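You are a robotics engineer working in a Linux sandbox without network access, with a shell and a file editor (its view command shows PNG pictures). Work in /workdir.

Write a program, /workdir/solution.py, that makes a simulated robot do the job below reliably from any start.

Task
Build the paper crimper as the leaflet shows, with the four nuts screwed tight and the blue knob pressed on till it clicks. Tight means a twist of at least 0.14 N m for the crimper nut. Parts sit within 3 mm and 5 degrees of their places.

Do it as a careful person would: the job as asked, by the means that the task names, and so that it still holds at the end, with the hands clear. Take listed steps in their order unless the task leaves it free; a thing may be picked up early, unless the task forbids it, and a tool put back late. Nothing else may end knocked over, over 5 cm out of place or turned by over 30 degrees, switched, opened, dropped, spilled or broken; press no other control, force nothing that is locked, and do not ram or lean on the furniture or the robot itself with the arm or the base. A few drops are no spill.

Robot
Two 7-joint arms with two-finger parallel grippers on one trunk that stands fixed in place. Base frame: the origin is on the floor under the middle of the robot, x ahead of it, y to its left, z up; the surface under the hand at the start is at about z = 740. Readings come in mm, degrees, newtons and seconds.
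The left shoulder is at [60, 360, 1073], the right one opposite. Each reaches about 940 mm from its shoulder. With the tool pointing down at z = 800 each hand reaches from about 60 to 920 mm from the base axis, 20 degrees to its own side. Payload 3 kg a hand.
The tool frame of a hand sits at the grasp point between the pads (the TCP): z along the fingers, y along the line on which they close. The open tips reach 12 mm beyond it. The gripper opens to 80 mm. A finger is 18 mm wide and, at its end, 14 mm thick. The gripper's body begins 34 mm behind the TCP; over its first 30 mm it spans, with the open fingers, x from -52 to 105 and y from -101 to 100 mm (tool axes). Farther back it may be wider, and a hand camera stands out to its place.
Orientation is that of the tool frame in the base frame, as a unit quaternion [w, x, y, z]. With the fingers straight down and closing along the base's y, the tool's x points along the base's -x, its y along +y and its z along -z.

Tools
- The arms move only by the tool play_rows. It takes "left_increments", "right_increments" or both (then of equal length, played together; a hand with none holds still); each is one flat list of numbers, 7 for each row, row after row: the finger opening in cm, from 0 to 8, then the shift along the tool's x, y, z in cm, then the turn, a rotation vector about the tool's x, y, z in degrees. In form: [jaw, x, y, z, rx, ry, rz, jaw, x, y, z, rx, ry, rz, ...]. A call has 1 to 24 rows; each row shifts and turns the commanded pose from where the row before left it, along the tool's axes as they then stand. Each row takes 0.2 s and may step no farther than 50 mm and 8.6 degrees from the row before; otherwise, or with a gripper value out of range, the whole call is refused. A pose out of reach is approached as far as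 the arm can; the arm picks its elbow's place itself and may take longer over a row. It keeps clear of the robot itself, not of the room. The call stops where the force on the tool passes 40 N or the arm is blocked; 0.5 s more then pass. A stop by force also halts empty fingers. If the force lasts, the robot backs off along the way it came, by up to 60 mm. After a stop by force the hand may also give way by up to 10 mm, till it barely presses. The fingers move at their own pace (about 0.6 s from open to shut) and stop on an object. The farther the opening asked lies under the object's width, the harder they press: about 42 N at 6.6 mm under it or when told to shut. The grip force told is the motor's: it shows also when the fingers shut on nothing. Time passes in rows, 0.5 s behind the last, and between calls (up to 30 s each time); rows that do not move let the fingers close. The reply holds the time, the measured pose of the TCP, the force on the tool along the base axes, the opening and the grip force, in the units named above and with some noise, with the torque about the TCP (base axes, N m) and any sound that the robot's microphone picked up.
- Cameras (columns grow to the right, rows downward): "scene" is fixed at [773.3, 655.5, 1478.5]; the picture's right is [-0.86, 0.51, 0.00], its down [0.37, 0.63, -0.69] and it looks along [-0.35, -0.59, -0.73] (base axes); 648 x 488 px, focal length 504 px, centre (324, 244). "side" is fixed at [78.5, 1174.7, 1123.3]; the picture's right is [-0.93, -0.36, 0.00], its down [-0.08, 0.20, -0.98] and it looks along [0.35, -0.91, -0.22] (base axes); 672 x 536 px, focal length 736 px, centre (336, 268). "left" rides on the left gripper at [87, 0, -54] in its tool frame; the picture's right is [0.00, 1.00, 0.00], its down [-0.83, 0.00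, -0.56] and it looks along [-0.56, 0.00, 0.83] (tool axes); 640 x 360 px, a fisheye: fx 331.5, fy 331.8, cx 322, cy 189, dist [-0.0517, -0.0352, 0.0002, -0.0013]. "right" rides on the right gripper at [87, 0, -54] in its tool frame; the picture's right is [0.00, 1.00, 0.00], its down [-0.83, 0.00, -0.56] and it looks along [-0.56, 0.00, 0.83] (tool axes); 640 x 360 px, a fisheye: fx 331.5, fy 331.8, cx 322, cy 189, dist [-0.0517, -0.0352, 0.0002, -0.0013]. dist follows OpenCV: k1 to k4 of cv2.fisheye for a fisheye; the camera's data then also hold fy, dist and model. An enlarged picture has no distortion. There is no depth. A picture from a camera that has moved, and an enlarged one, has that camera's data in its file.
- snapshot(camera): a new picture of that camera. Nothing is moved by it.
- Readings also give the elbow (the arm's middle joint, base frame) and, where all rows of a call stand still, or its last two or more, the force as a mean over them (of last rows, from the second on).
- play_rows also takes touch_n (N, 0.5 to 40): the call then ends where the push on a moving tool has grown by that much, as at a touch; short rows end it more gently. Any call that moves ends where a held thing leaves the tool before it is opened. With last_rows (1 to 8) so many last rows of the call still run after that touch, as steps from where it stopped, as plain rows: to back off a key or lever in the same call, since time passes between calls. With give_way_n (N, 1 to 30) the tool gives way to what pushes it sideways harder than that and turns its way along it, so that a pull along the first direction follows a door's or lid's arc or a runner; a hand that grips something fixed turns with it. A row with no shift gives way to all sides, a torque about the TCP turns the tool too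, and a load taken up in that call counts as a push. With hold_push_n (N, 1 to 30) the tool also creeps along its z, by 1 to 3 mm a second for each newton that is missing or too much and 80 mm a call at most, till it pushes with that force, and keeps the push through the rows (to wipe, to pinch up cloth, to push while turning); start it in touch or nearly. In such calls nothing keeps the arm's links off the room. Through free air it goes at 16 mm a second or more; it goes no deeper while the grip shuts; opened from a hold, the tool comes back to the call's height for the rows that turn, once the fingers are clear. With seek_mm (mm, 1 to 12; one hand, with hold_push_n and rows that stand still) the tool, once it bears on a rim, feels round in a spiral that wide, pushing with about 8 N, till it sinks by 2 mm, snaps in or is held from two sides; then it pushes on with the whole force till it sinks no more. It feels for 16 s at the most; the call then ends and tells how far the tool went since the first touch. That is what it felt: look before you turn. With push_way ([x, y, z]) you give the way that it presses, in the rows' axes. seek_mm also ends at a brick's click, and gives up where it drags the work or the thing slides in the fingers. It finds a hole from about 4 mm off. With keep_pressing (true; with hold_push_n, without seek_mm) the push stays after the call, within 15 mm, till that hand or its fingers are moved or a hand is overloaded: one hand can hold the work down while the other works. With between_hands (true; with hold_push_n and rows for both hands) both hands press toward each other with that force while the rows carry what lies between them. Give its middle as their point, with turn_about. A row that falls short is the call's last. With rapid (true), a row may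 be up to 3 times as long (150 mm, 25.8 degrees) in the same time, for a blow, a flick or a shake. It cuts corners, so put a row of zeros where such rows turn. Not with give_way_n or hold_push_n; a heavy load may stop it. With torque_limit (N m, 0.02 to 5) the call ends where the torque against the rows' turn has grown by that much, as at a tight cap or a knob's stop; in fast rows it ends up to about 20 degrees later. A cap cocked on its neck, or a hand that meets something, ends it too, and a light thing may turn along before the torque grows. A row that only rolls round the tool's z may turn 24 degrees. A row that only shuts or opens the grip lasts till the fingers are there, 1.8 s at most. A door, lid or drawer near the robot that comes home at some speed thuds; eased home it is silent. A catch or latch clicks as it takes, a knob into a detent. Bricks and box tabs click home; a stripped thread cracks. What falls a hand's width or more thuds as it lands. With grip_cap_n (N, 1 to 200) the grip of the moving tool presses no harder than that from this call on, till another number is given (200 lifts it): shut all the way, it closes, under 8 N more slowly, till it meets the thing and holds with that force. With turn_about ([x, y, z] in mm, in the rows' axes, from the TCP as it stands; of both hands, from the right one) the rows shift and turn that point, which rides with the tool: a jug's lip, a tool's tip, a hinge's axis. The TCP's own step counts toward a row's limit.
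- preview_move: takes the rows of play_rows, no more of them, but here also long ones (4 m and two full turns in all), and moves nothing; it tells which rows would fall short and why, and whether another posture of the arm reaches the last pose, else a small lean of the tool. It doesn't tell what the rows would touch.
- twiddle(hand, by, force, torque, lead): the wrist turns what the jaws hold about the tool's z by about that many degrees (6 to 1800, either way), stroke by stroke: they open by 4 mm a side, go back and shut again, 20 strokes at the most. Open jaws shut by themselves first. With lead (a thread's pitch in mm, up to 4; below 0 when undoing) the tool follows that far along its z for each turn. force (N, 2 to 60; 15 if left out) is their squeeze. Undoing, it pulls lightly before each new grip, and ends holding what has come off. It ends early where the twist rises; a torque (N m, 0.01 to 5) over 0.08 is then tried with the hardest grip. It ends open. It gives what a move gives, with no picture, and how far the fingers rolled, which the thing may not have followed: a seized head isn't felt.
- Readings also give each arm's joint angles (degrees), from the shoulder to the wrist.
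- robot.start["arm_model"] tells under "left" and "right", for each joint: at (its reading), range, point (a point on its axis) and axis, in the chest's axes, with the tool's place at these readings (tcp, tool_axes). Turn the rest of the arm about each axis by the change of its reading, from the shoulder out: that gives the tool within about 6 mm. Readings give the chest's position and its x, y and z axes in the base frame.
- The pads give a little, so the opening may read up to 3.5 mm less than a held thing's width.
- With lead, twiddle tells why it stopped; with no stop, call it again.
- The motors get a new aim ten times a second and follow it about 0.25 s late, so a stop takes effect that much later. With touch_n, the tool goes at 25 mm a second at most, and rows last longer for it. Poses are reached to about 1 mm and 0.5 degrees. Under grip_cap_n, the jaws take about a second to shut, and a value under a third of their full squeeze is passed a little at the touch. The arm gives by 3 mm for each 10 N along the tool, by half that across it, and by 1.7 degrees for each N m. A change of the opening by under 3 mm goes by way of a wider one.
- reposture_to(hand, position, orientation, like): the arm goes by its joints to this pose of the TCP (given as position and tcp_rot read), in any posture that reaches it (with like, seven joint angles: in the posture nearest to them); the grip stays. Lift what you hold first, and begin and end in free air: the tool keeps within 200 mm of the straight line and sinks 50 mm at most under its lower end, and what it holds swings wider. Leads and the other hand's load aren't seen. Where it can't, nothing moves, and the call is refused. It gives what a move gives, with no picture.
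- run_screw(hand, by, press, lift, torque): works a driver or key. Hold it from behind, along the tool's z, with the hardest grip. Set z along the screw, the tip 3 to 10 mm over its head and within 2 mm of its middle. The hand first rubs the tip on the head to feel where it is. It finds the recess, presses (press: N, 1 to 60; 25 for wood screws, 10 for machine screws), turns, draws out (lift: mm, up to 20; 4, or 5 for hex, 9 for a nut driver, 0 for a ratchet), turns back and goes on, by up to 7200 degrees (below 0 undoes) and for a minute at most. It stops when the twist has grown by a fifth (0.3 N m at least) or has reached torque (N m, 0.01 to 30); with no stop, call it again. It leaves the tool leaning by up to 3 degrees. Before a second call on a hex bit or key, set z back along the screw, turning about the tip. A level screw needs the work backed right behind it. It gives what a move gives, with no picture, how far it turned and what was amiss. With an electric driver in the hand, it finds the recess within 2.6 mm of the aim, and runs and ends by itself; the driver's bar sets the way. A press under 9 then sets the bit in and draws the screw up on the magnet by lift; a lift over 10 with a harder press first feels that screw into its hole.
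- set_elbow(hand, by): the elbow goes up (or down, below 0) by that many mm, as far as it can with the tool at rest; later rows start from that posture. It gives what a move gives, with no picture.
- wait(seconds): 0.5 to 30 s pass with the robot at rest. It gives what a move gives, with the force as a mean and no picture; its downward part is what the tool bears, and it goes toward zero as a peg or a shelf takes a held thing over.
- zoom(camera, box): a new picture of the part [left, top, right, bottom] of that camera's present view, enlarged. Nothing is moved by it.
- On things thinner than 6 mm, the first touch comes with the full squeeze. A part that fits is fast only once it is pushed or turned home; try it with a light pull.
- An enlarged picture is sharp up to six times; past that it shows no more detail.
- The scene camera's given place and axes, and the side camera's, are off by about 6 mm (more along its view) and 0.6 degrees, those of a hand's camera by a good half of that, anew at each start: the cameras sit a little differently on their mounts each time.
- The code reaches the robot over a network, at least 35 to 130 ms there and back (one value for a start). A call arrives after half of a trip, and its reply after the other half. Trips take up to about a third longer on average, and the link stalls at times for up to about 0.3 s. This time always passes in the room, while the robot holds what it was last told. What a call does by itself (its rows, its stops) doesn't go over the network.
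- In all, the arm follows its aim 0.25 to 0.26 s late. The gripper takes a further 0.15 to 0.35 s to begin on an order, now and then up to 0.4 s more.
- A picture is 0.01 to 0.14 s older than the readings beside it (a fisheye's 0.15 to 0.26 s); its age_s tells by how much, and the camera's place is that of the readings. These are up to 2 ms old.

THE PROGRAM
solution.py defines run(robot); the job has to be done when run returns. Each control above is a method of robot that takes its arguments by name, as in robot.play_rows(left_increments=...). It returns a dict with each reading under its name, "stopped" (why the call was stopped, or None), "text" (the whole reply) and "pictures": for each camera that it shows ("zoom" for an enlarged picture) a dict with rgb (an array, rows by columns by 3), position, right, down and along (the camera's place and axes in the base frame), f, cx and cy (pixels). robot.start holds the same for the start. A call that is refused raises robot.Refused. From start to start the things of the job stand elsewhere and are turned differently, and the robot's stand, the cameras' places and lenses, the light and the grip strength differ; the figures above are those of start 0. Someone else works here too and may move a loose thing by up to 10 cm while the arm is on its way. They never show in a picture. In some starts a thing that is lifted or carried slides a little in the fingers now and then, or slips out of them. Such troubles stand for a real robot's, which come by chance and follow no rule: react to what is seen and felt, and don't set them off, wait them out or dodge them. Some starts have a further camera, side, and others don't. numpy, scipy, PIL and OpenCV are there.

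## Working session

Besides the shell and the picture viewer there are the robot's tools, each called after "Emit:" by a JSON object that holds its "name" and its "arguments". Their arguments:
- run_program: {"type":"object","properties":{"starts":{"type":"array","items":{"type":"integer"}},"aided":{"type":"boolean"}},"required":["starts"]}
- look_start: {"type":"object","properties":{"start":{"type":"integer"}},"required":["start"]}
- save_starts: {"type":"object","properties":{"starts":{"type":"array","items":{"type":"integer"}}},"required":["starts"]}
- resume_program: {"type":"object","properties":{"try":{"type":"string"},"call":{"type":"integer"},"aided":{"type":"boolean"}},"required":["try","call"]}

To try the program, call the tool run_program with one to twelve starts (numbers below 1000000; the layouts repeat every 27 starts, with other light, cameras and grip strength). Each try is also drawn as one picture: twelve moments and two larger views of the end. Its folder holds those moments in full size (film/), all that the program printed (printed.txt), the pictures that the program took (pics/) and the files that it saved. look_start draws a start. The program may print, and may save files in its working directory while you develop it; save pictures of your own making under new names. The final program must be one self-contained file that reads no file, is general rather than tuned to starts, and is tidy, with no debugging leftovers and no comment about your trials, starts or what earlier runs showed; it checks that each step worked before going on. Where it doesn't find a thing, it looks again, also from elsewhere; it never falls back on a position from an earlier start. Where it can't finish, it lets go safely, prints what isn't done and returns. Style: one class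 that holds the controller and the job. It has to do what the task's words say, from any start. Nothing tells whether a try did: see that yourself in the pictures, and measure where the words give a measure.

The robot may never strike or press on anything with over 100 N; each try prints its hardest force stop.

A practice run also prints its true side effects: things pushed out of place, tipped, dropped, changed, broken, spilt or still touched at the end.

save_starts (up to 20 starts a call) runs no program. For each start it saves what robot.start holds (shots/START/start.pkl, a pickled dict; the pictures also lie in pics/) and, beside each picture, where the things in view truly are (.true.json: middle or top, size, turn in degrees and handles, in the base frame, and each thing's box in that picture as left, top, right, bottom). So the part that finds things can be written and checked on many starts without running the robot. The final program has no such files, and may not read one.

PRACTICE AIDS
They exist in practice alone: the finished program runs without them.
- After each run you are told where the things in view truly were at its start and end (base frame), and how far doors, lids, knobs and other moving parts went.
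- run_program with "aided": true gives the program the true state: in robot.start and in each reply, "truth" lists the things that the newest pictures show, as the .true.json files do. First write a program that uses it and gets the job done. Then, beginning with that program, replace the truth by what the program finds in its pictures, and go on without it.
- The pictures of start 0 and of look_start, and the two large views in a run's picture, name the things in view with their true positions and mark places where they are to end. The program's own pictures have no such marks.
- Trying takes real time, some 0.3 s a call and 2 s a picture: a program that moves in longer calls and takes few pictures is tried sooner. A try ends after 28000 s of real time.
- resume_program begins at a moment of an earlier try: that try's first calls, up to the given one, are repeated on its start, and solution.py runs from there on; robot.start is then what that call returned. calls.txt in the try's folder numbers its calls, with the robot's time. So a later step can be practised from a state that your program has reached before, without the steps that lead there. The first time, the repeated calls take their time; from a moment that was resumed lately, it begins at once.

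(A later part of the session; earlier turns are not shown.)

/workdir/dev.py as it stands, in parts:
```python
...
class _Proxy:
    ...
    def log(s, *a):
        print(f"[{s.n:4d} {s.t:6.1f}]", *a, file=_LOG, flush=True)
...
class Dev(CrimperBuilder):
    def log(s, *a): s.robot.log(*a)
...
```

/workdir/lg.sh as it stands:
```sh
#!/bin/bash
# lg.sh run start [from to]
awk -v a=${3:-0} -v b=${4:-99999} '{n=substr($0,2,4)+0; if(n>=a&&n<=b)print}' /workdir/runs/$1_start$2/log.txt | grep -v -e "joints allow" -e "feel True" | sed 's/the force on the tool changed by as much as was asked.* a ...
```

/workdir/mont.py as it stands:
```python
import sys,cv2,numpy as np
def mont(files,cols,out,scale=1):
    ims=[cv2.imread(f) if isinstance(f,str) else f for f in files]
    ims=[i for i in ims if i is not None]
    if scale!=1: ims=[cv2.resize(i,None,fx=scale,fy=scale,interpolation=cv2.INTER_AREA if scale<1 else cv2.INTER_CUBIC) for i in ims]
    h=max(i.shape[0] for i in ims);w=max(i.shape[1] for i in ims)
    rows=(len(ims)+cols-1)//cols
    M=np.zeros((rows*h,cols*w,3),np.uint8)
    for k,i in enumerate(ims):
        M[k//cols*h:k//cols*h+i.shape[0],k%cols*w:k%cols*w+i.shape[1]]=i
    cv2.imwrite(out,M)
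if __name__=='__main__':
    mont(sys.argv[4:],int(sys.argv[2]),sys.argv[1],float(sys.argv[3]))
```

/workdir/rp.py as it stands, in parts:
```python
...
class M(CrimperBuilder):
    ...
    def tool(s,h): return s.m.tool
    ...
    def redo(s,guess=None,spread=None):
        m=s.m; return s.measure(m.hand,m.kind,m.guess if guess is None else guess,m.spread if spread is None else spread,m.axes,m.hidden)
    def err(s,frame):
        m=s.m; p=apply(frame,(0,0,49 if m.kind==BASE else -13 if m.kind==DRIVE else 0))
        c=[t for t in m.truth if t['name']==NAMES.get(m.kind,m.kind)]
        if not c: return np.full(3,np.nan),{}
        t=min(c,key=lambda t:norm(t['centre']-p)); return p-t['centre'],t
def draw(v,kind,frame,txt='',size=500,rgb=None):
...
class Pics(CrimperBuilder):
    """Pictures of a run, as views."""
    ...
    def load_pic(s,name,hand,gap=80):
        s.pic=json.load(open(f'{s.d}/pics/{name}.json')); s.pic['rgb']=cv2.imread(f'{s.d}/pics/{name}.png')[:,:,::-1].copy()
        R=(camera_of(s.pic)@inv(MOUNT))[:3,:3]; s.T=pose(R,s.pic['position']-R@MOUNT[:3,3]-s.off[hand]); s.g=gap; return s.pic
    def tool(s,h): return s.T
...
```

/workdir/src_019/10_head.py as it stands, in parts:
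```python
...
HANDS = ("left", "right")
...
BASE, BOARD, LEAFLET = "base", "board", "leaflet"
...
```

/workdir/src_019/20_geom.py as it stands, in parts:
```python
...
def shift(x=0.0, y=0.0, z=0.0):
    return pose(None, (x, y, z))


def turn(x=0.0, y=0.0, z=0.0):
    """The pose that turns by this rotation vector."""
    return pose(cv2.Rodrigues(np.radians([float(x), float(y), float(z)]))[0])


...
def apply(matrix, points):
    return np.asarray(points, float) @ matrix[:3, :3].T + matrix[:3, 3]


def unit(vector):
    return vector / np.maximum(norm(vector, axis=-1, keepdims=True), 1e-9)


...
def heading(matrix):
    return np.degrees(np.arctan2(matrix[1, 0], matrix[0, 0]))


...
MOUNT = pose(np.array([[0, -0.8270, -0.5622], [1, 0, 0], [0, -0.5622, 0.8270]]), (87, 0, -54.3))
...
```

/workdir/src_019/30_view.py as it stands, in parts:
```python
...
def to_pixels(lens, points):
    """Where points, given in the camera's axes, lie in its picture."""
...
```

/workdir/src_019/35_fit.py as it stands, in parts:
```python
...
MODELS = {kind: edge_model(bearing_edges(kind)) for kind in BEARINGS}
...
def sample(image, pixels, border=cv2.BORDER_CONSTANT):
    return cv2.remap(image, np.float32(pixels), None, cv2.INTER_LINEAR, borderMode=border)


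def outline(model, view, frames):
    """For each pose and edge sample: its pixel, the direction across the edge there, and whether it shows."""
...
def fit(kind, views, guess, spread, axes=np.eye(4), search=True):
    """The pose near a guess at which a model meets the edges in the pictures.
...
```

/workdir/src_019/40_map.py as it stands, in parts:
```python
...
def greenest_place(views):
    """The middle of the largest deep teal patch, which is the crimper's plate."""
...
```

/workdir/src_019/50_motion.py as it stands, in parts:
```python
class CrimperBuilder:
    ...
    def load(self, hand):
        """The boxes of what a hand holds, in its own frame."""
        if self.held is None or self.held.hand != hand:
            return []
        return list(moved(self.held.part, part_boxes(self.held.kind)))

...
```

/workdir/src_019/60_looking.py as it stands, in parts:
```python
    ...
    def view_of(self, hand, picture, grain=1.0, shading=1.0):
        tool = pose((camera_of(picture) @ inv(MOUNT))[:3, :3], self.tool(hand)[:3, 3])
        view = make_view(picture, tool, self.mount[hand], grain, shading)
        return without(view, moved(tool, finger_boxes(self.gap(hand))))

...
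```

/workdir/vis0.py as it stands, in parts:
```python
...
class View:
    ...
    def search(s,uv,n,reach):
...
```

```bash
cd /workdir && ls runs/019_start44/pics | head -30; grep -c . runs/019_start44/calls.txt; grep -n "survey" runs/01[89]_*/log.txt | cut -c1-150 | grep surveyed | awk '{print $1,$2,$3,$4,$6,$7,$8,$9,$14,$15,$16,$17,$18,$19}' | head -50
```

```text
000_left.json
000_left.png
000_right.json
000_right.png
000_scene.json
000_scene.png
000_side.json
000_side.png
005_right.json
005_right.png
009_right.json
009_right.png
016_left.json
016_left.png
020_left.json
020_left.png
025_left.json
025_left.png
029_left.json
029_left.png
037_right.json
037_right.png
040_right.json
040_right.png
045_left.json
045_left.png
048_left.json
048_left.png
055_left.json
055_left.png
1370
runs/018_start0/log.txt:3:[ 23 21.3] surveyed [544.2 -82.1 749. ] | err [-3.8 -2.1 0. ]
runs/018_start1/log.txt:3:[ 25 24.9] surveyed [545.2 16.9 749. ] | err [-2.8 -3.1 0. ]
runs/018_start12/log.txt:3:[ 23 21.1] surveyed [444.5 -26.9 749. ] | err [-3.5 3.1 0. ]
runs/018_start12/log.txt:355:[ 914 1559.9] surveyed [445.8 -29.8 748.8] head err [-0.2 0.2 -0.2] tyaw -90.0
runs/018_start15/log.txt:3:[ 21 22.4] surveyed [442.1 -26.7 749. ] | err [-5.9 3.3 0. ]
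runs/018_start15/log.txt:47:[ 175 200.7] surveyed [447.4 -30. 748.9] head err [-0.6 0. -0.1] tyaw -90.0
runs/018_start18/log.txt:3:[ 25 24.1] surveyed [496.5 -32.1 749. ] | err [-1.5 -2.1 0. ]
runs/018_start18/log.txt:330:[ 825 1287.9] surveyed [495.4 -29.4 749.1] head err [-0.6 -0.4 0.1] tyaw -90.0
runs/018_start2/log.txt:3:[ 23 21.7] surveyed [500.7 -29.5 749. ] | err [2.7 0.5 0. ]
runs/018_start2/log.txt:414:[ 888 1667.3] surveyed [496.3 -31.7 749. ] | err [0.3 0.3 0. ]
runs/018_start2/log.txt:480:[ 957 1809.8] surveyed [496.5 -31.5 749. ] | err [0.5 0.5 0. ]
runs/018_start21/log.txt:3:[ 25 24.1] surveyed [445.7 -78.9 749. ] | err [-2.3 1.1 0. ]
runs/018_start22/log.txt:6:[ 53 58.4] surveyed [ 492.6 -131.6 749. 0.0 | err [-5.4 -1.6 0.
runs/018_start24/log.txt:3:[ 25 25.4] surveyed [ 493.9 -129.8 749. 0.0 | err [-4.1 0.2 0.
runs/018_start24/log.txt:411:[ 904 1582.5] surveyed [ 497.6 -129.5 748.7] | err [ 0.6 0.5 -0.3]
runs/018_start24/log.txt:447:[ 951 1642.8] surveyed [ 497.3 -129.8 748.7] | err [ 0.3 0.2 -0.3]
runs/018_start24/log.txt:476:[ 987 1691.9] surveyed [ 497.4 -129.6 748.7] | err [ 0.4 0.4 -0.3]
runs/018_start24/log.txt:502:[1015 1732.3] surveyed base 497.7 -129.6 748.7] head err [ 0.7 0.4 -0.3] tyaw
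runs/018_start24/log.txt:526:[1041 1769.7] surveyed base 497.3 -129.5 748.7] head err [ 0.3 0.5 -0.3] tyaw
runs/018_start24/log.txt:550:[1068 1810.2] surveyed base 497.4 -129.7 748.7] head err [ 0.4 0.3 -0.3] tyaw
runs/018_start24/log.txt:575:[1096 1852.5] surveyed base 497.5 -129.6 748.7] head err [ 0.5 0.4 -0.3] tyaw
runs/018_start24/log.txt:599:[1121 1885.5] surveyed base 497.1 -129.6 748.7] head err [ 0.1 0.4 -0.3] tyaw
runs/018_start24/log.txt:621:[1146 1923.6] surveyed base 497.5 -129.7 748.7] head err [ 0.5 0.3 -0.3] tyaw
runs/018_start24/log.txt:648:[1176 1962.7] surveyed base 497.7 -129.6 748.7] head err [ 0.7 0.4 -0.3] tyaw
runs/018_start24/log.txt:671:[1201 1997.3] surveyed base 497.3 -129.8 748.7] head err [ 0.3 0.2 -0.3] tyaw
runs/018_start24/log.txt:694:[1226 2034.8] surveyed base 497.3 -129.7 748.7] head err [ 0.3 0.3 -0.3] tyaw
runs/018_start24/log.txt:720:[1255 2072.6] surveyed base 497.6 -129.4 748.7] head err [ 0.6 0.6 -0.3] tyaw
runs/018_start24/log.txt:743:[1281 2110.0] surveyed base 497.3 -129.6 748.7] head err [ 0.3 0.4 -0.3] tyaw
runs/018_start24/log.txt:769:[1308 2146.2] surveyed base 497.4 -129.8 748.7] head err [ 0.4 0.2 -0.3] tyaw
runs/018_start24/log.txt:794:[1336 2184.4] surveyed base 497.4 -129.5 748.7] head err [ 0.4 0.5 -0.3] tyaw
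runs/018_start24/log.txt:818:[1363 2222.8] surveyed base 497.2 -129.7 748.7] head err [ 0.2 0.3 -0.3] tyaw
runs/018_start3/log.txt:3:[ 26 25.5] surveyed [444.7 -30.4 749. ] | err [-3.3 -0.4 0. ]
runs/018_start3/log.txt:51:[ 203 217.0] surveyed [447.7 -30.2 749.2] head err [-0.3 -0.2 0.2] tyaw -90.0
runs/018_start7/log.txt:3:[ 24 26.3] surveyed [448.5 -31.4 749. ] | err [ 0.5 -1.4 0.
runs/018_start7/log.txt:478:[1145 2204.0] surveyed base -29.9 749.1] head -1.0 [0.6 0.1 0.1] tyaw -91.0 ttilt
runs/018_start7/log.txt:597:[1459 2849.1] surveyed base -30. 749.1] head -1.0 [0.5 0. 0.1] tyaw -91.0 ttilt
runs/018_start8/log.txt:3:[ 24 21.7] surveyed [644.7 -33.7 749. ] | err [-3.3 -3.7 0. ]
runs/019_start15/log.txt:3:[ 25 25.1] surveyed [442.4 -26.7 749. ] | err [-5.6 3.3 0. ]
runs/019_start15/log.txt:47:[ 172 198.9] surveyed [447.5 -29.7 749. ] | err [-0.5 0.3 -0. ]
runs/019_start2/log.txt:3:[ 25 26.1] surveyed [500.5 -29.3 749. ] | err [2.5 0.7 0. ]
runs/019_start24/log.txt:3:[ 25 23.9] surveyed [ 493.9 -129.8 749. 0.0 | err [-4.1 0.2 0.
runs/019_start32/log.txt:3:[ 23 24.5] surveyed [547.8 -81.9 749. ] | err [-0.2 -1.9 0. ]
runs/019_start32/log.txt:359:[ 902 1617.9] surveyed [546.5 -79.7 748.9] head err [ 0.5 0.3 -0.1] tyaw
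runs/019_start37/log.txt:3:[ 25 24.1] surveyed [443.8 -30.1 749. ] | err [-4.2 -0.1 0. ]
runs/019_start40/log.txt:3:[ 24 24.0] surveyed [448.7 -30.7 749. ] | err [ 0.7 -0.7 0.
runs/019_start44/log.txt:6:[ 51 59.0] surveyed [601.1 -23. 749. ] | err [3.1 7. 0. ]
runs/019_start44/log.txt:134:[ 385 459.1] surveyed [595.5 -27.6 748.9] head err [-0.5 0.4 -0.1] tyaw -88.0
runs/019_start44/log.txt:264:[ 559 663.9] surveyed [595.6 -27.9 748.9] head err [-0.4 0.1 -0.1] tyaw -88.0
runs/019_start44/log.txt:325:[ 617 729.4] surveyed [595.6 -27.2 748.9] head err [-0.4 0.8 -0.1] tyaw -88.0
runs/019_start44/log.txt:391:[ 702 829.4] surveyed [595.7 -27.5 748.9] head err [-0.3 0.5 -0.1] tyaw -88.0
```

```bash
cd /workdir && cat > t_surv.py <<'EOF'
from rp import *
import re
def surveys(d):
    names=sorted((os.path.basename(f)[:-5] for f in glob.glob(d+'/pics/*.json')),key=lambda n:int(n.split('_')[0]))
    names=[n for n in names if not n.startswith('000')]
    kinds=[n.split('_')[1] for n in names]
    i=0
    while i<len(names)-5:
        if kinds[i:i+6]==['right']*2+['left']*4: yield names[i:i+6]; i+=6
        else: i+=1
def base_from(views,level,prior=None,mode=0):
    g=greenest_place(views)
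    guesses = [shift(*g[:2], level) @ turn(z=angle) @ shift(y=aside) for angle, aside in ((0, 0), (0, 25), (0, -25), (15, 0), (-15, 0))]
    if mode==1:
        views=[max(views,key=lambda v: unit(v.camera[:3,3]-g)[2]*sample(v.open,to_pixels(v.lens,apply(inv(v.camera),g))[None,None])[0,0])]
    if mode==2:
        return max((fit(BASE, [v], guess, (10, 10, 0.5, 0.05, 0.05, 5)) for guess in guesses for v in views if outline(MODELS[BASE],v,guess[None])[2].mean()>.9), key=lambda o:o.score)
    return max((fit(BASE, views, guess, (10, 10, 0.5, 0.05, 0.05, 5)) for guess in guesses), key=lambda o:o.score)
if __name__=='__main__':
  for d in sorted(glob.glob('runs/01[89]_*')):
    P=Pics(d); mounts=dict(P.mount)
    ms=sorted(glob.glob(d+'/m*.pkl'))
    for k,names in enumerate(surveys(d)):
        n=int(names[0].split('_')[0]); first=n<60
        if k>3: break
        P.mount={h:MOUNT for h in HANDS} if first else mounts
        views=[]
        for nm in names:
            h=nm.split('_')[1]; views.append(P.view_of(h,P.load_pic(nm,h)))
        m=pickle.load(open(min(ms,key=lambda f:abs(int(f[-8:-4])-n)),'rb'))
        t=[t for t in m['truth'] if t['name']=='crimper base']
        c=np.array(t[0]['centre']) if t else np.full(3,np.nan)
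        out=[]
        for mode in (0,1,2):
            r=base_from(views,749,mode=mode); out.append('%.2f %4.1f %5.1f'%(r.score,norm((r.frame[:3,3]-c)[:2]),heading(r.frame)))
        print(d[5:],n,' | '.join(out),flush=True)
EOF
time python t_surv.py
```

```text
018_start0 5 0.34  4.3  -0.5 | 0.65  5.2  -0.3 | 0.65  5.2  -0.3
018_start1 4 0.35  2.8   0.4 | 0.44  4.1   0.3 | 0.70  2.6   0.4
018_start12 4 0.32  4.5   0.8 | 0.58  1.6   0.4 | 0.59  6.1   0.6
018_start12 954 0.27 100.1   0.0 | 0.31 101.8  -0.1 | 0.31 101.8  -0.1Traceback (most recent call last):
  File "/workdir/t_surv.py", line 35, in <module>
    r=base_from(views,749,mode=mode); out.append('%.2f %4.1f %5.1f'%(r.score,norm((r.frame[:3,3]-c)[:2]),heading(r.frame)))
  File "/workdir/t_surv.py", line 17, in base_from
    return max((fit(BASE, [v], guess, (10, 10, 0.5, 0.05, 0.05, 5)) for guess in guesses for v in views if outline(MODELS[BASE],v,guess[None])[2].mean()>.9), key=lambda o:o.score)
ValueError: max() iterable argument is empty

real	0m40.399s
user	0m37.276s
sys	0m1.479s
```

```bash
cd /workdir && python - <<'EOF'
import re
s=open('t_surv.py').read()
s=s.replace("""        for mode in (0,1,2):
            r=base_from(views,749,mode=mode)""","""        for mode in (0,1,3,4):
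            r=base_from(views,749,shift(*c[:2],749)@turn(z=t[0]['yaw']+90),mode=mode)""")
s=s.replace("    if mode==1:","    if mode>2: guesses=[prior]; g=prior[:3,3]\n    if mode in (1,4):")
open('t_surv.py','w').write(s)
EOF
time python t_surv.py
```

```text
018_start0 5 0.34  4.3  -0.5 | 0.65  5.2  -0.3 | 0.34  4.2  -0.2 | 0.65  5.2  -0.3
018_start1 4 0.35  2.8   0.4 | 0.44  4.1   0.3 | 0.33  2.0   0.3 | 0.44  4.0   0.3
018_start12 4 0.32  4.5   0.8 | 0.58  1.6   0.4 | 0.37  1.6  -0.1 | 0.57  1.7   0.3
018_start12 954 0.27 100.1   0.0 | 0.31 101.8  -0.1 | 0.46  0.2   0.0 | 0.47  0.5   0.1
018_start15 4 0.37  6.4  -0.0 | 0.45  5.4   1.1 | 0.36  6.4   0.1 | 0.32  2.7   0.4
018_start15 181 0.61  0.4   0.1 | 0.69  0.7   0.2 | 0.61  0.4   0.1 | 0.69  0.8   0.2
018_start18 5 0.39  2.1   0.5 | 0.60  3.5   0.1 | 0.39  1.3   0.5 | 0.60  3.5   0.1
018_start18 863 0.23 106.1   0.3 | 0.29 96.4  -0.2 | 0.41  0.4  -0.2 | 0.49  0.3  -0.1
018_start2 6 0.42  2.6   0.4 | 0.60  0.9   0.1 | 0.42  2.7   0.2 | 0.60  0.8  -0.0
018_start2 931 0.21 104.2   1.9 | 0.29 94.8  -1.1 | 0.46  0.5  -1.2 | 0.53  0.2  -1.2
018_start2 1001 0.32 98.9  -0.4 | 0.32 98.6  -0.7 | 0.43  0.5  -1.3 | 0.39  0.4  -1.1
018_start21 5 0.50  2.3   0.1 | 0.63  1.7   0.2 | 0.51  2.3   0.1 | 0.59  1.7   0.2
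018_start22 8 0.33  5.1   0.4 | 0.55  1.3  -0.2 | 0.32  0.8  -0.3 | 0.67  6.2   0.1
018_start22 40 0.38  5.6   0.2 | 0.60  6.1   0.2 | 0.37  5.6   0.2 | 0.61  6.1   0.2
018_start24 7 0.33  4.5   0.3 | 0.75  4.8   0.3 | 0.32  4.4   0.3 | 0.74  4.8   0.3
018_start24 944 0.24 14.3  -1.0 | 0.26 82.2   0.9 | 0.42  0.6  -0.7 | 0.52  0.5  -0.7
018_start24 992 0.27 102.8   0.1 | 0.33 102.8   0.3 | 0.39  0.1  -0.9 | 0.49  0.3  -0.5
018_start24 1030 0.22 101.9  -0.4 | 0.28 105.4   0.1 | 0.41  0.4  -0.8 | 0.46  0.2  -0.7
018_start3 6 0.49  3.2  -0.3 | 0.47  2.2   0.6 | 0.48  3.2  -0.3 | 0.44  0.6  -0.1
018_start3 212 0.65  0.4   0.0 | 0.63  0.2  -0.0 | 0.65  0.4   0.0 | 0.71  0.5   0.1
018_start7 6 0.37  5.6   0.6 | 0.56  6.4   0.1 | 0.39  1.3  -0.2 | 0.32  2.7  -0.5
018_start7 1192 0.21 100.6  -0.5 | 0.38 80.9   1.4 | 0.41  0.8  -1.0 | 0.50  0.4  -1.0
018_start7 1509 0.25 95.9  -0.5 | 0.29 96.1  -0.4 | 0.39  0.7  -1.0 | 0.48  0.7  -0.9
018_start8 5 0.43  5.0   0.0 | 0.62  5.0   0.2 | 0.43  4.9  -0.0 | 0.62  5.0   0.2
019_start15 4 0.36  6.5  -0.3 | 0.43  5.3   1.2 | 0.36  6.5  -0.3 | 0.34  2.7   0.6
019_start15 178 0.59  0.3  -0.0 | 0.68  1.1   0.1 | 0.59  0.3  -0.0 | 0.68  1.1   0.1
019_start2 6 0.37  2.3   0.5 | 0.59  0.9  -0.2 | 0.38  1.4  -0.1 | 0.58  0.9  -0.2
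019_start24 7 0.35  4.3   0.5 | 0.73  4.6   0.3 | 0.27  1.0   0.1 | 0.71  4.6   0.3
019_start32 6 0.45  1.4  -0.0 | 0.57  3.6  -0.4 | 0.45  1.5   0.0 | 0.57  3.6  -0.4
019_start32 940 0.26 13.8  -2.9 | 0.33 100.2   0.1 | 0.44  0.7   0.3 | 0.43  0.4   0.3
019_start37 4 0.44  4.4  -0.1 | 0.48  3.7  -0.6 | 0.44  4.4  -0.0 | 0.49  3.1  -0.2
019_start40 4 0.36  1.1  -0.1 | 0.34 23.1  -0.1 | 0.36  1.1  -0.1 | 0.36  2.2   1.7
019_start44 5 0.29  6.6   1.3 | 0.54  7.0   0.6 | 0.28  6.6   0.8 | 0.52  7.0   0.6
019_start44 37 0.31  8.5   1.1 | 0.54  4.2  -0.7 | 0.29  2.5   0.2 | 0.53  4.2  -0.5
019_start44 407 0.15 95.1   2.1 | 0.23 95.6   1.1 | 0.46  0.6   2.1 | 0.54  0.6   1.9
019_start44 586 0.35  0.6   1.8 | 0.31  6.6   6.4 | 0.42  0.6   2.0 | 0.51  0.7   2.1
019_start45 4 0.48  3.6  -0.0 | 0.58  4.5   0.1 | 0.48  3.5  -0.1 | 0.57  4.5   0.1
019_start6 5 0.43  4.0   0.7 | 0.54  4.1   1.1 | 0.43  3.9   0.8 | 0.53  4.1   1.0
019_start7 5 0.40  1.9  -0.2 | 0.55  5.8   0.1 | 0.43  1.6  -0.1 | 0.33  2.4  -0.8
real	5m26.255s
user	5m10.554s
sys	0m10.600s
```

```bash
cd /workdir && for d in runs/019_* runs/018_*; do python - "$d" <<'EOF'
import re,sys
d=sys.argv[1]; L=open(d+'/log.txt').read().split('\n'); kind=''; buf=[]
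for l in L:
    if 'STEP' in l: kind=l.split('STEP')[1].split('cpu')[0].strip()[5:]
    m=re.search(r'feel False off \[(.*?)\] rot \[(.*?)\]',l)
    if m:
        v=[float(x) for x in m.group(1).split()]
        if v[2]>6 and kind!='knob': buf.append('%s %s %s'%(l[1:5],kind[:6],v))
    if 'first touch' in l: buf.append(l[1:5]+' SEEK'+l.split('touch:')[1][:30])
print(d[5:],' ; '.join(buf))
EOF
done
```

```text
019_start15  482 bearin [-0.5, 0.0, 30.4] ;  573 nut [-0.1, -0.9, 11.2]
019_start2  310 middle [0.2, 0.5, 21.6] ;  402 bearin [-0.1, -0.9, 9.8]
019_start24  167 lower  [0.6, 0.4, 11.0] ;  339 middle [-0.9, 0.8, 21.9] ;  521 nut [-0.4, 0.3, 10.6] ;  822 nut [0.5, -1.0, 10.0]
019_start32 
019_start37  139 lower  [0.8, -0.2, 50.3] ;  201 lower  [0.3, -0.2, 54.5] ;  434 bearin [0.3, 0.4, 11.9]
019_start40  352 middle [-0.3, 0.4, 12.9]
019_start44  335 middle [-1.9, 0.1, 58.4] ;  345 middle [-0.2, -0.3, 57.2] ;  346 SEEK [-4.3, 3.2, 0.0] ;  423 middle [0.4, 0.4, 31.7] ;  436 middle [0.0, -1.7, 25.0] ;  437 middle [0.4, -0.9, 24.2] ;  482 middle [0.2, 0.6, 18.6] ;  519 middle [-0.5, -0.0, 13.1] ;  520 middle [-0.4, -0.2, 13.1] ;  949 nut [0.8, 0.5, 11.2] ; 1067 nut [-0.2, -0.1, 10.6] ; 1190 nut [-0.3, -1.5, 6.5] ; 1278 nut [0.6, -0.9, 10.6] ; 1288 nut [-0.4, -0.3, 10.6] ; 1289 SEEK [1.7, 1.0, -10.4] | stops so 
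019_start45  187 lower  [-0.1, 0.2, 53.4] ;  713 nut [0.8, 0.4, 10.2] ;  834 nut [-0.7, -0.1, 12.1]
019_start6 
019_start7  135 lower  [-0.0, 0.1, 26.1] ;  501 nut [0.1, 0.5, 11.3] ;  511 nut [0.6, -0.3, 11.6]
018_start0  183 lower  [0.3, 0.9, 54.8] ;  276 middle [0.8, 0.4, 17.4] ;  325 middle [0.1, 0.1, 27.1] ;  591 nut [0.4, 0.3, 11.3]
018_start1  179 lower  [-0.7, -0.2, 30.6] ;  263 middle [0.9, 0.2, 23.4] ;  600 nut [-0.6, -0.2, 11.5] ;  677 nut [-0.8, -0.9, 11.6]
018_start12  646 nut [0.3, 0.5, 12.2] ;  657 nut [0.5, -0.6, 13.4] ;  811 nut [-0.2, 0.0, 11.1]
018_start15  538 bearin [0.3, 0.3, 22.6] ;  871 nut [0.3, 0.3, 12.9]
018_start18  190 lower  [-0.3, 0.0, 28.3] ;  337 middle [-0.0, -0.6, 47.8] ;  426 bearin [-0.6, 0.0, 9.7] ;  615 nut [-0.2, 0.0, 8.1] ;  691 nut [-0.2, -0.2, 11.2]
018_start2  568 nut [-0.3, 0.4, 11.1] ;  578 nut [-0.8, -0.8, 11.3] ;  667 nut [-0.5, -0.4, 11.7]
018_start21  185 lower  [0.8, -0.8, 54.8] ;  292 middle [-0.7, 0.8, 58.2]
018_start22  173 lower  [0.5, 0.3, 53.2] ;  306 middle [-0.6, -0.2, 45.7] ;  478 bearin [-0.1, 0.7, 19.4]
018_start24  311 middle [1.0, 0.6, 39.3]
018_start3  799 nut [-0.3, 0.8, 11.6]
018_start7  137 lower  [0.1, 0.2, 33.4] ;  321 middle [-0.4, -0.3, 31.0] ;  500 nut [0.3, -0.2, 11.3] ;  784 nut [0.3, -0.5, 11.5]
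018_start8  178 lower  [-0.7, -0.6, 13.0] ;  385 bearin [-0.5, 0.8, 7.9] ;  465 nut [-1.2, 0.0, 13.0] ;  767 nut [-0.1, -0.6, 13.5]
```

```bash
cd /workdir && sed -i 's/grep -v -e "joints allow"/grep -v -e "text [a-z_]* stops so far" -e "joints allow"/' lg.sh; grep -h SETBACK runs/019_*/log.txt | cut -c1-130 | sed 's/^\[[^]]*\] //' | sort | uniq -c; grep -n SETBACK runs/019_start{2,24,44}/log.txt | cut -c1-120
```

```text
      1 SETBACK a finger met something beside the middle bearing
      2 SETBACK the base is not where it was
      1 SETBACK the base was not found
      1 SETBACK the bearing cap has turned in the fingers
      1 SETBACK the bearing cap is no longer where it was
      1 SETBACK the bearing cap is not held as it should be
      1 SETBACK the knob is no longer where it was
      1 SETBACK the left hand was stopped on its way: stopped in row 2 (left hand): the held thing left the tool; the comman
      1 SETBACK the left hand was stopped on its way: stopped in row 8 (left hand): the held thing left the tool; the comman
      1 SETBACK the lower bearing is not held as it should be
      1 SETBACK the middle bearing is not seen in its place
      1 SETBACK the nut is no longer where it was
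      1 SETBACK the nut is not held as it should be
      1 SETBACK the right hand was stopped on its way: stopped in row 8 (right hand): the held thing left the tool; the comm
runs/019_start2/log.txt:150:[ 394  435.1] SETBACK the bearing cap has turned in the fingers
runs/019_start2/log.txt:183:[ 478  530.4] SETBACK the bearing cap is not held as it should be
runs/019_start24/log.txt:34:[ 130  139.7] SETBACK the lower bearing is not held as it should be
runs/019_start44/log.txt:3:[  25   26.3] SETBACK the base was not found
runs/019_start44/log.txt:96:[ 297  346.8] SETBACK the left hand was stopped on its way: stopped in row 2 (left hand): th
runs/019_start44/log.txt:171:[ 443  529.1] SETBACK the base is not where it was
runs/019_start44/log.txt:184:[ 483  586.0] SETBACK a finger met something beside the middle bearing
runs/019_start44/log.txt:244:[ 535  638.1] SETBACK the base is not where it was
runs/019_start44/log.txt:302:[ 591  695.6] SETBACK the middle bearing is not seen in its place
runs/019_start44/log.txt:916:[1155 1636.5] SETBACK the nut is not held as it should be
runs/019_start44/log.txt:1174:[1370 2155.3] SETBACK the knob is no longer where it was
```

```bash
cd /workdir && ./lg.sh 019 2 365 490; echo; ./lg.sh 019 24 110 150; echo; ./lg.sh 019 44 1135 1170; echo; ./lg.sh 019 44 1345 1371
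```

```text
[ 373 412.2] lying score 0.84 off 1.1
[ 373 412.2] inspect bearing cap [447. 181.] sc 1.00 -> [449.9 177. 756.4] head 76.8 lean 0.3 | err [-0.1 0. -0.6] tyaw 167.0 ttilt 0
[ 375 412.2] choose left w 16 cost 0.02 pick [ 449.9 177. 765.4 -103.2 0.1 -0.3 0. ] place [497.5 32. 831.2 -0. -0. 0. 0. ] seat 0.1s
[ 381 420.8] measure left bearing cap sc 0.81 d [-0.2 0. 0.2] r [-0.1 0.2 -0.1] -> [449.7 177.1 756.6] head 76.7 lean 0.1 | err [-0.3 0.1 -0.4] tyaw 167.0 ttilt 0
[ 387 429.1] picked gap 16.2
[ 392 435.1] measure left base sc 0.55 d [ 0.5 -0. -0.1] r [0. 0. 0.1] -> [498. -30.1 748.7] head 0.0 lean 0.0 | err [ 0. -0.1 -0.3] tyaw -90.0 ttilt 0
[ 393 435.1] measure left bearing cap sc 0.24 d [-0.2 -0.1 -0.2] r [-0. -0.5 0.1] -> [497.7 32. 873.5] head -179.6 lean 0.8 | err [-0.3 -0. 5.5] tyaw -90.0 ttilt 1
[ 394 435.1] measure left bearing cap sc 0.30 d [-0.1 -0. -0.3] r [-0. -0.4 0.1] -> [497.7 32. 873.4] head -179.6 lean 0.7 | err [-0.3 -0. 5.4] tyaw -90.0 ttilt 1
[ 394 435.1] SETBACK the bearing cap has turned in the fingers
[ 396 437.5] choose left w 16 cost 0.02 pick [ 449.9 177. 765.4 -103.2 0.1 -0.3 0. ] place [533.2 210.9 766.5 -90. -0. 0. 0. ] SPOT 0.1s
[ 402 448.0] stopped: stopped in row 12 (left hand): the force on the tool changed by as muc at [533.1 210. 772.3] F [ 0.1 -0.5 -0.5]
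[ 402 448.0] feel False off [-0.1 -0.9 9.8] rot [ 0. -0. -0.2] F [ 0.1 -0.5 -0.5]
[ 402 448.0] let_go gap 15.5 part [533.1 209.6 763. ] head 89.8 lean 0.0 | err [ 0.1 -0.4 6. ] tyaw 180.0 ttilt 0
[ 404 450.7] STEP fill bearing cap cpu 54 wall 640
[ 414 458.1] lying score 0.84 off 2.8
[ 414 458.1] inspect bearing cap [533.2 210.5] sc 1.10 -> [531.6 210. 756.3] head 89.8 lean 0.1 | err [ 0.6 -0. -0.7] tyaw 180.0 ttilt 0
[ 416 458.1] choose left w 16 cost 0.01 pick [531.6 210. 765.3 -90.2 0. -0.1 0. ] place [498. 31.9 830.8 0. -0. -0. 0. ] seat 0.1s
[ 421 465.3] measure left bearing cap sc 0.84 d [-0.3 -0.1 0.2] r [-0.1 0.1 0. ] -> [531.3 209.8 756.5] head 89.9 lean 0.0 | err [ 0.3 -0.2 -0.5] tyaw 180.0 ttilt 0
[ 427 473.4] picked gap 15.7
[ 433 479.9] measure left base sc 0.61 d [-0.2 0. -0.1] r [ 0. -0. 0.] -> [497.8 -30.1 748.7] head 0.1 lean 0.0 | err [-0.2 -0.1 -0.3] tyaw -90.0 ttilt 0
[ 434 479.9] measure left bearing cap sc 0.82 d [0.2 0. 0.3] r [ 0. -0.1 -0.1] -> [498. 31.9 872.4] head -179.8 lean 0.4 | err [-0. -0.1 -0.6] tyaw -90.0 ttilt 0
[ 439 486.1] let_go gap 15.7 part [498.2 32.5 831.2] head 179.7 lean 0.3 | err [ 0.2 0.5 -0.8] tyaw -91.0 ttilt 0
[ 444 492.1] measure left bearing cap sc 0.67 d [-0.3 0.2 -1.8] r [ 0.1 0.3 -0.7] -> [497.5 32.1 822. ] head -0.6 lean 0.3 | err [-0.5 0.1 -0. ] tyaw -91.0 ttilt 0
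[ 444 492.1] height_in 0.2
[ 444 492.1] STEP fill bearing cap cpu 58 wall 700
[ 453 497.6] lying score 0.76 off 2.4
[ 453 497.6] inspect bearing cap [367. 217.] sc 0.97 -> [369.9 218. 756.9] head 49.2 lean 0.5 | err [-0.1 -0. -0.1] tyaw 139.0 ttilt 0
[ 457 502.6] choose right w 16 cost 0.08 pick [369.8 218. 765.9 49.2 -0.4 -0.3 0. ] place [497.9 -92.1 830.8 0.1 0. -0. 0. ] seat 0.2s
[ 465 512.4] measure right bearing cap sc 0.72 d [-0.1 0.3 0.2] r [0.1 0.1 0.1] -> [369.7 218.3 757. ] head 49.3 lean 0.4 | err [-0.3 0.3 0. ] tyaw 139.0 ttilt 0
[ 471 521.7] picked gap 15.2
[ 474 527.3] stopped: stopped in row 1 (right hand): the held thing left the tool; the comma at [498.7 -92.2 881.6] F [ 0.6 0.6 -0.7]
[ 478 530.4] measure right base sc 0.49 d [ 0.5 0.4 -0.2] r [-0. -0. 0.1] -> [498.4 -29.7 749. ] head 0.2 lean 0.0 | err [ 0.4 0.3 -0. ] tyaw -90.0 ttilt 0
[ 478 530.4] SETBACK the bearing cap is not held as it should be
[ 479 532.1] STEP fill bearing cap cpu 61 wall 752
[ 481 533.9] measure right bearing cap sc 0.69 d [-0.6 -0.8 -2.1] r [ 0.2 -0.2 -0.2] -> [498. -92.5 822.1] head -0.0 lean 0.3 | err [0. 0.5 0.1] tyaw 90.0 ttilt 0
[ 481 533.9] height_in -0.1
[ 481 533.9] STEP fill nut cpu 62 wall 755

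[ 116 121.7] lying score 0.86 off 2.8
[ 116 121.7] inspect lower bearing [611. 185.] sc 0.88 -> [605.1 184. 760.2] head 72.0 lean 0.1 | err [ 0.1 -0. -0.8] tyaw -18.0 ttilt 0
[ 118 121.7] choose left w 16 cost 0.01 pick [ 605.1 184. 773.2 -108. -0.1 0. 0. ] place [497.8 -68. 787.9 0.1 -0. -0. 0. ] seat 0.1s
[ 124 131.4] measure left lower bearing sc 0.87 d [-0. -0.2 0.2] r [ 0. -0. 0.] -> [605. 183.8 760.4] head 72.0 lean 0.1 | err [ 0. -0.2 -0.6] tyaw -18.0 ttilt 0
[ 130 139.7] SETBACK the lower bearing is not held as it should be
[ 131 140.8] stopped: stopped in row 3 (left hand): the held thing left the tool; the comman at [605. 182.5 836.9] F [-1.4 -0.4 0.6]
[ 131 140.8] STEP fill lower bearing cpu 22 wall 180
[ 142 150.2] lying score 0.83 off 5.1
[ 142 150.2] inspect lower bearing [611. 185.] sc 0.88 -> [606.4 183.1 760.5] head 72.0 lean 0.2 | err [ 0.4 0.1 -0.5] tyaw -18.0 ttilt 0
[ 144 150.2] choose left w 70 cost 0.41 pick [606.4 183.2 773.5 -18. -0.2 0. 0. ] place [497.8 -68. 787.9 -89.9 0. -0. 0. ] seat 0.1s
[ 149 156.3] measure left lower bearing sc 0.87 d [ 0.1 -0.1 -0. ] r [ 0.1 -0.2 0.1] -> [606.5 183. 760.5] head 72.0 lean 0.2 | err [ 0.5 0. -0.5] tyaw -18.0 ttilt 0

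[1142 1616.1] lying score 0.72 off 1.2
[1142 1616.1] inspect nut [571. 261.] sc 1.00 -> [572.8 260.9 756.7] head -37.2 lean 0.9 | err [-0.2 -0.1 0.7] tyaw -177.0 ttilt 0
[1144 1616.1] choose left w 22 cost 0.01 pick [572.7 261. 764.2 -52.2 -0.5 -0.7 0. ] place [ 571.1 -88.2 851.5 -102.7 0. 0. -0. ] seat 0.3s
[1149 1628.0] measure left nut sc 0.78 d [-0.1 0.4 0.2] r [ 0.1 0.4 -0. ] -> [572.7 261.4 756.9] head -37.2 lean 0.5 | err [-0.3 0.4 0.9] tyaw -177.0 ttilt 0
[1155 1636.5] stopped: stopped in row 1 (left hand): the held thing left the tool; the comman at [572.6 260.3 824.5] F [-0.3 0.4 -0.2]
[1155 1636.5] SETBACK the nut is not held as it should be
[1156 1637.7] STEP fill nut cpu 206 wall 2742
[1165 1643.7] lying score 0.79 off 1.4
[1165 1643.7] inspect nut [715. 193.] sc 1.00 -> [716.6 192.9 756.8] head -64.3 lean 0.3 | err [-0.4 -0.1 0.8] tyaw 154.0 ttilt 0
[1167 1643.7] choose left w 22 cost 0.12 pick [716.5 193. 764.3 -49.3 -0.3 -0.1 0. ] place [ 571.1 -88.2 851.5 -102.7 0. 0. -0. ] seat 0.2s

[1348 2126.5] STEP fill knob cpu 231 wall 3791
[1358 2132.9] lying score 0.72 off 6.6
[1358 2132.9] inspect knob [707. 1.] sc 1.00 -> [700.4 2.2 764.9] head -11.5 lean 0.7 | err [-0.6 0.2 0.9] tyaw 48.0 ttilt 0
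[1358 2132.9] choose none 0.0s
[1360 2132.9] choose left w 40 cost 0.29 pick [ 699.9 2.2 776.9 -176.5 0.5 -5.6 0. ] place [483.3 129.9 776.3 -44.9 3.5 3.5 -0. ] SPOT 1.4s
[1369 2155.3] measure left knob sc 0.10 d [-2.5 -3.1 0.4] r [ 0.4 -0.3 0.2] -> [697.9 -0.9 765.2] head -11.3 lean 1.1 | err [ -6.1 -78.9 1.2] tyaw 48.0 ttilt 0
[1370 2155.3] SETBACK the knob is no longer where it was
```

```bash
cd /workdir && cat > t_held.py <<'EOF'
from rp import *
s=M('runs/019_start2/m0394.pkl'); m=s.m
ims=[]
for dz in (0,3,6,9):
    g=shift(*m.tool[:3,2]*dz)@m.guess
    r=s.redo(g); print(dz,'%.2f'%r.score,s.err(r.frame)[0]); ims.append(draw(r.view,m.kind,r.frame,str(dz)))
cv2.imwrite('v/held.png',np.hstack([ims[0],ims[2]]))
EOF
python t_held.py
```

```text
0 0.30 [-0.3 -0.   5.4]
3 0.50 [-0.2 -0.1  1.1]
6 0.70 [-0.1 -0.1 -0.7]
9 0.60 [-0.3 -0.1 -2.4]
```

View /workdir/v/held.png

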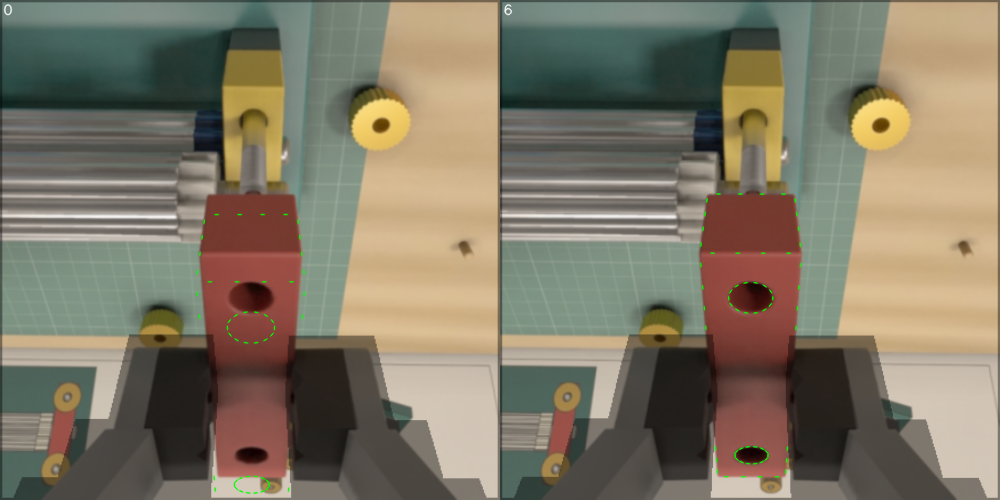

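```bash
cd /workdir && cat > t_held.py <<'EOF'
from rp import *
from multiprocessing import Pool
def one(f):
    m=pickle.load(open(f,'rb'))
    if tuple(m['spread'])!=(8,0.3,4,0.4,10,0.4): return None
    s=M(f); m=s.m; tool=m.tool
    down=-unit(Z-tool[:3,1]*tool[2,1])
    first=s.redo(spread=(2,.3,1,.4,2.5,.4)); wide=s.redo()
    old=wide if wide.score>first.score+.06 else first
    more=[s.redo(shift(*down*d)@m.guess,(4,.3,1.5,.4,6,.4)) for d in (0,3,6,9)]
    b=max(more,key=lambda r:r.score); new=b if b.score>first.score+.06 else first
    return f[5:],m.kind,first.score,old.score,s.err(old.frame)[0],new.score,s.err(new.frame)[0],np.array([r.score for r in more])
if __name__=='__main__':
    with Pool(2) as p: R=[r for r in p.map(one,sorted(glob.glob('runs/01[89]_*/m*.pkl')),chunksize=20) if r]
    print(len(R))
    for r in R:
        if norm(r[4]-r[6])>0.3 or norm(r[6])>2.2: print(r[0],r[1],'%.2f | %.2f'%r[2:4],r[4],'| %.2f'%r[5],r[6],(r[7]*100).astype(int))
EOF
time OMP_NUM_THREADS=1 python t_held.py
```

```text
107
018_start0/m0359.pkl top roller 0.42 | 0.49 [ 0.2 -0.   2.7] | 0.42 [0.2 0.1 0.1] [43 36 30 28]
018_start1/m0672.pkl nut 0.57 | 0.83 [ 1.3 -0.3 -0.5] | 0.81 [ 1.6 -0.4 -0.7] [62 79 80 57]
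018_start12/m0362.pkl middle bearing 0.56 | 0.56 [-0.2  0.  -0.4] | 0.79 [ 0.1  0.  -0.7] [60 79 74 36]
018_start12/m0806.pkl nut 0.72 | 0.82 [-1.2 -1.8 -0.4] | 0.82 [-1.3 -1.9 -0.5] [76 81 68 53]
018_start2/m0662.pkl nut 0.66 | 0.79 [ 1.   1.7 -0.9] | 0.79 [ 1.1  1.7 -1. ] [69 78 72 49]
018_start21/m0509.pkl bearing cap 0.36 | 0.64 [-0.3 -0.   0.6] | 0.58 [-0.3  0.1  0.1] [45 43 52 57]
018_start24/m0306.pkl middle bearing 0.62 | 0.62 [2.  0.3 1. ] | 0.72 [0.9 0.3 0.2] [47 72 60 32]
018_start7/m0495.pkl nut 0.54 | 0.67 [-0.5  1.1 -0.7] | 0.67 [-0.7  1.6 -0.8] [59 66 67 56]
018_start8/m0753.pkl nut 0.27 | 0.27 [ 6.2 -1.9  7.4] | 0.71 [-0.4 -0.  -1.1] [29 30 59 70]
018_start8/m0762.pkl nut 0.32 | 0.38 [ 2.  -1.1  5.4] | 0.47 [ 3.6 -1.4  4.9] [39 47 26 27]
019_start2/m0394.pkl bearing cap 0.26 | 0.26 [-0.3 -0.   5.4] | 0.69 [-0.1 -0.1 -0.7] [32 47 68 59]
019_start32/m0282.pkl middle bearing 0.46 | 0.55 [0.3 0.4 1.8] | 0.71 [ 0.3  0.4 -0.5] [52 70 66 33]
019_start40/m0347.pkl middle bearing 0.36 | 0.45 [ 0.7 -0.   3.6] | 0.71 [ 0.3  0.  -1. ] [36 68 71 60]
019_start40/m0394.pkl top roller 0.37 | 0.44 [-0.2  1.1  1. ] | 0.37 [-0.1 -0.5 -1. ] [36 39 35 31]
019_start44/m1062.pkl nut 0.55 | 0.64 [ 1.5 -0.7 -1.5] | 0.65 [ 1.7 -0.8 -1.6] [56 64 55 36]
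019_start44/m1273.pkl nut 0.56 | 0.71 [ 1.8  1.  -1.7] | 0.73 [ 2.   1.1 -1.8] [61 73 62 41]
019_start45/m0708.pkl nut 0.59 | 0.67 [-0.5  0.8 -1.3] | 0.59 [-0.6 -0.  -0.5] [62 62 52 40]
real	1m16.117s
user	2m20.796s
sys	0m3.289s
```

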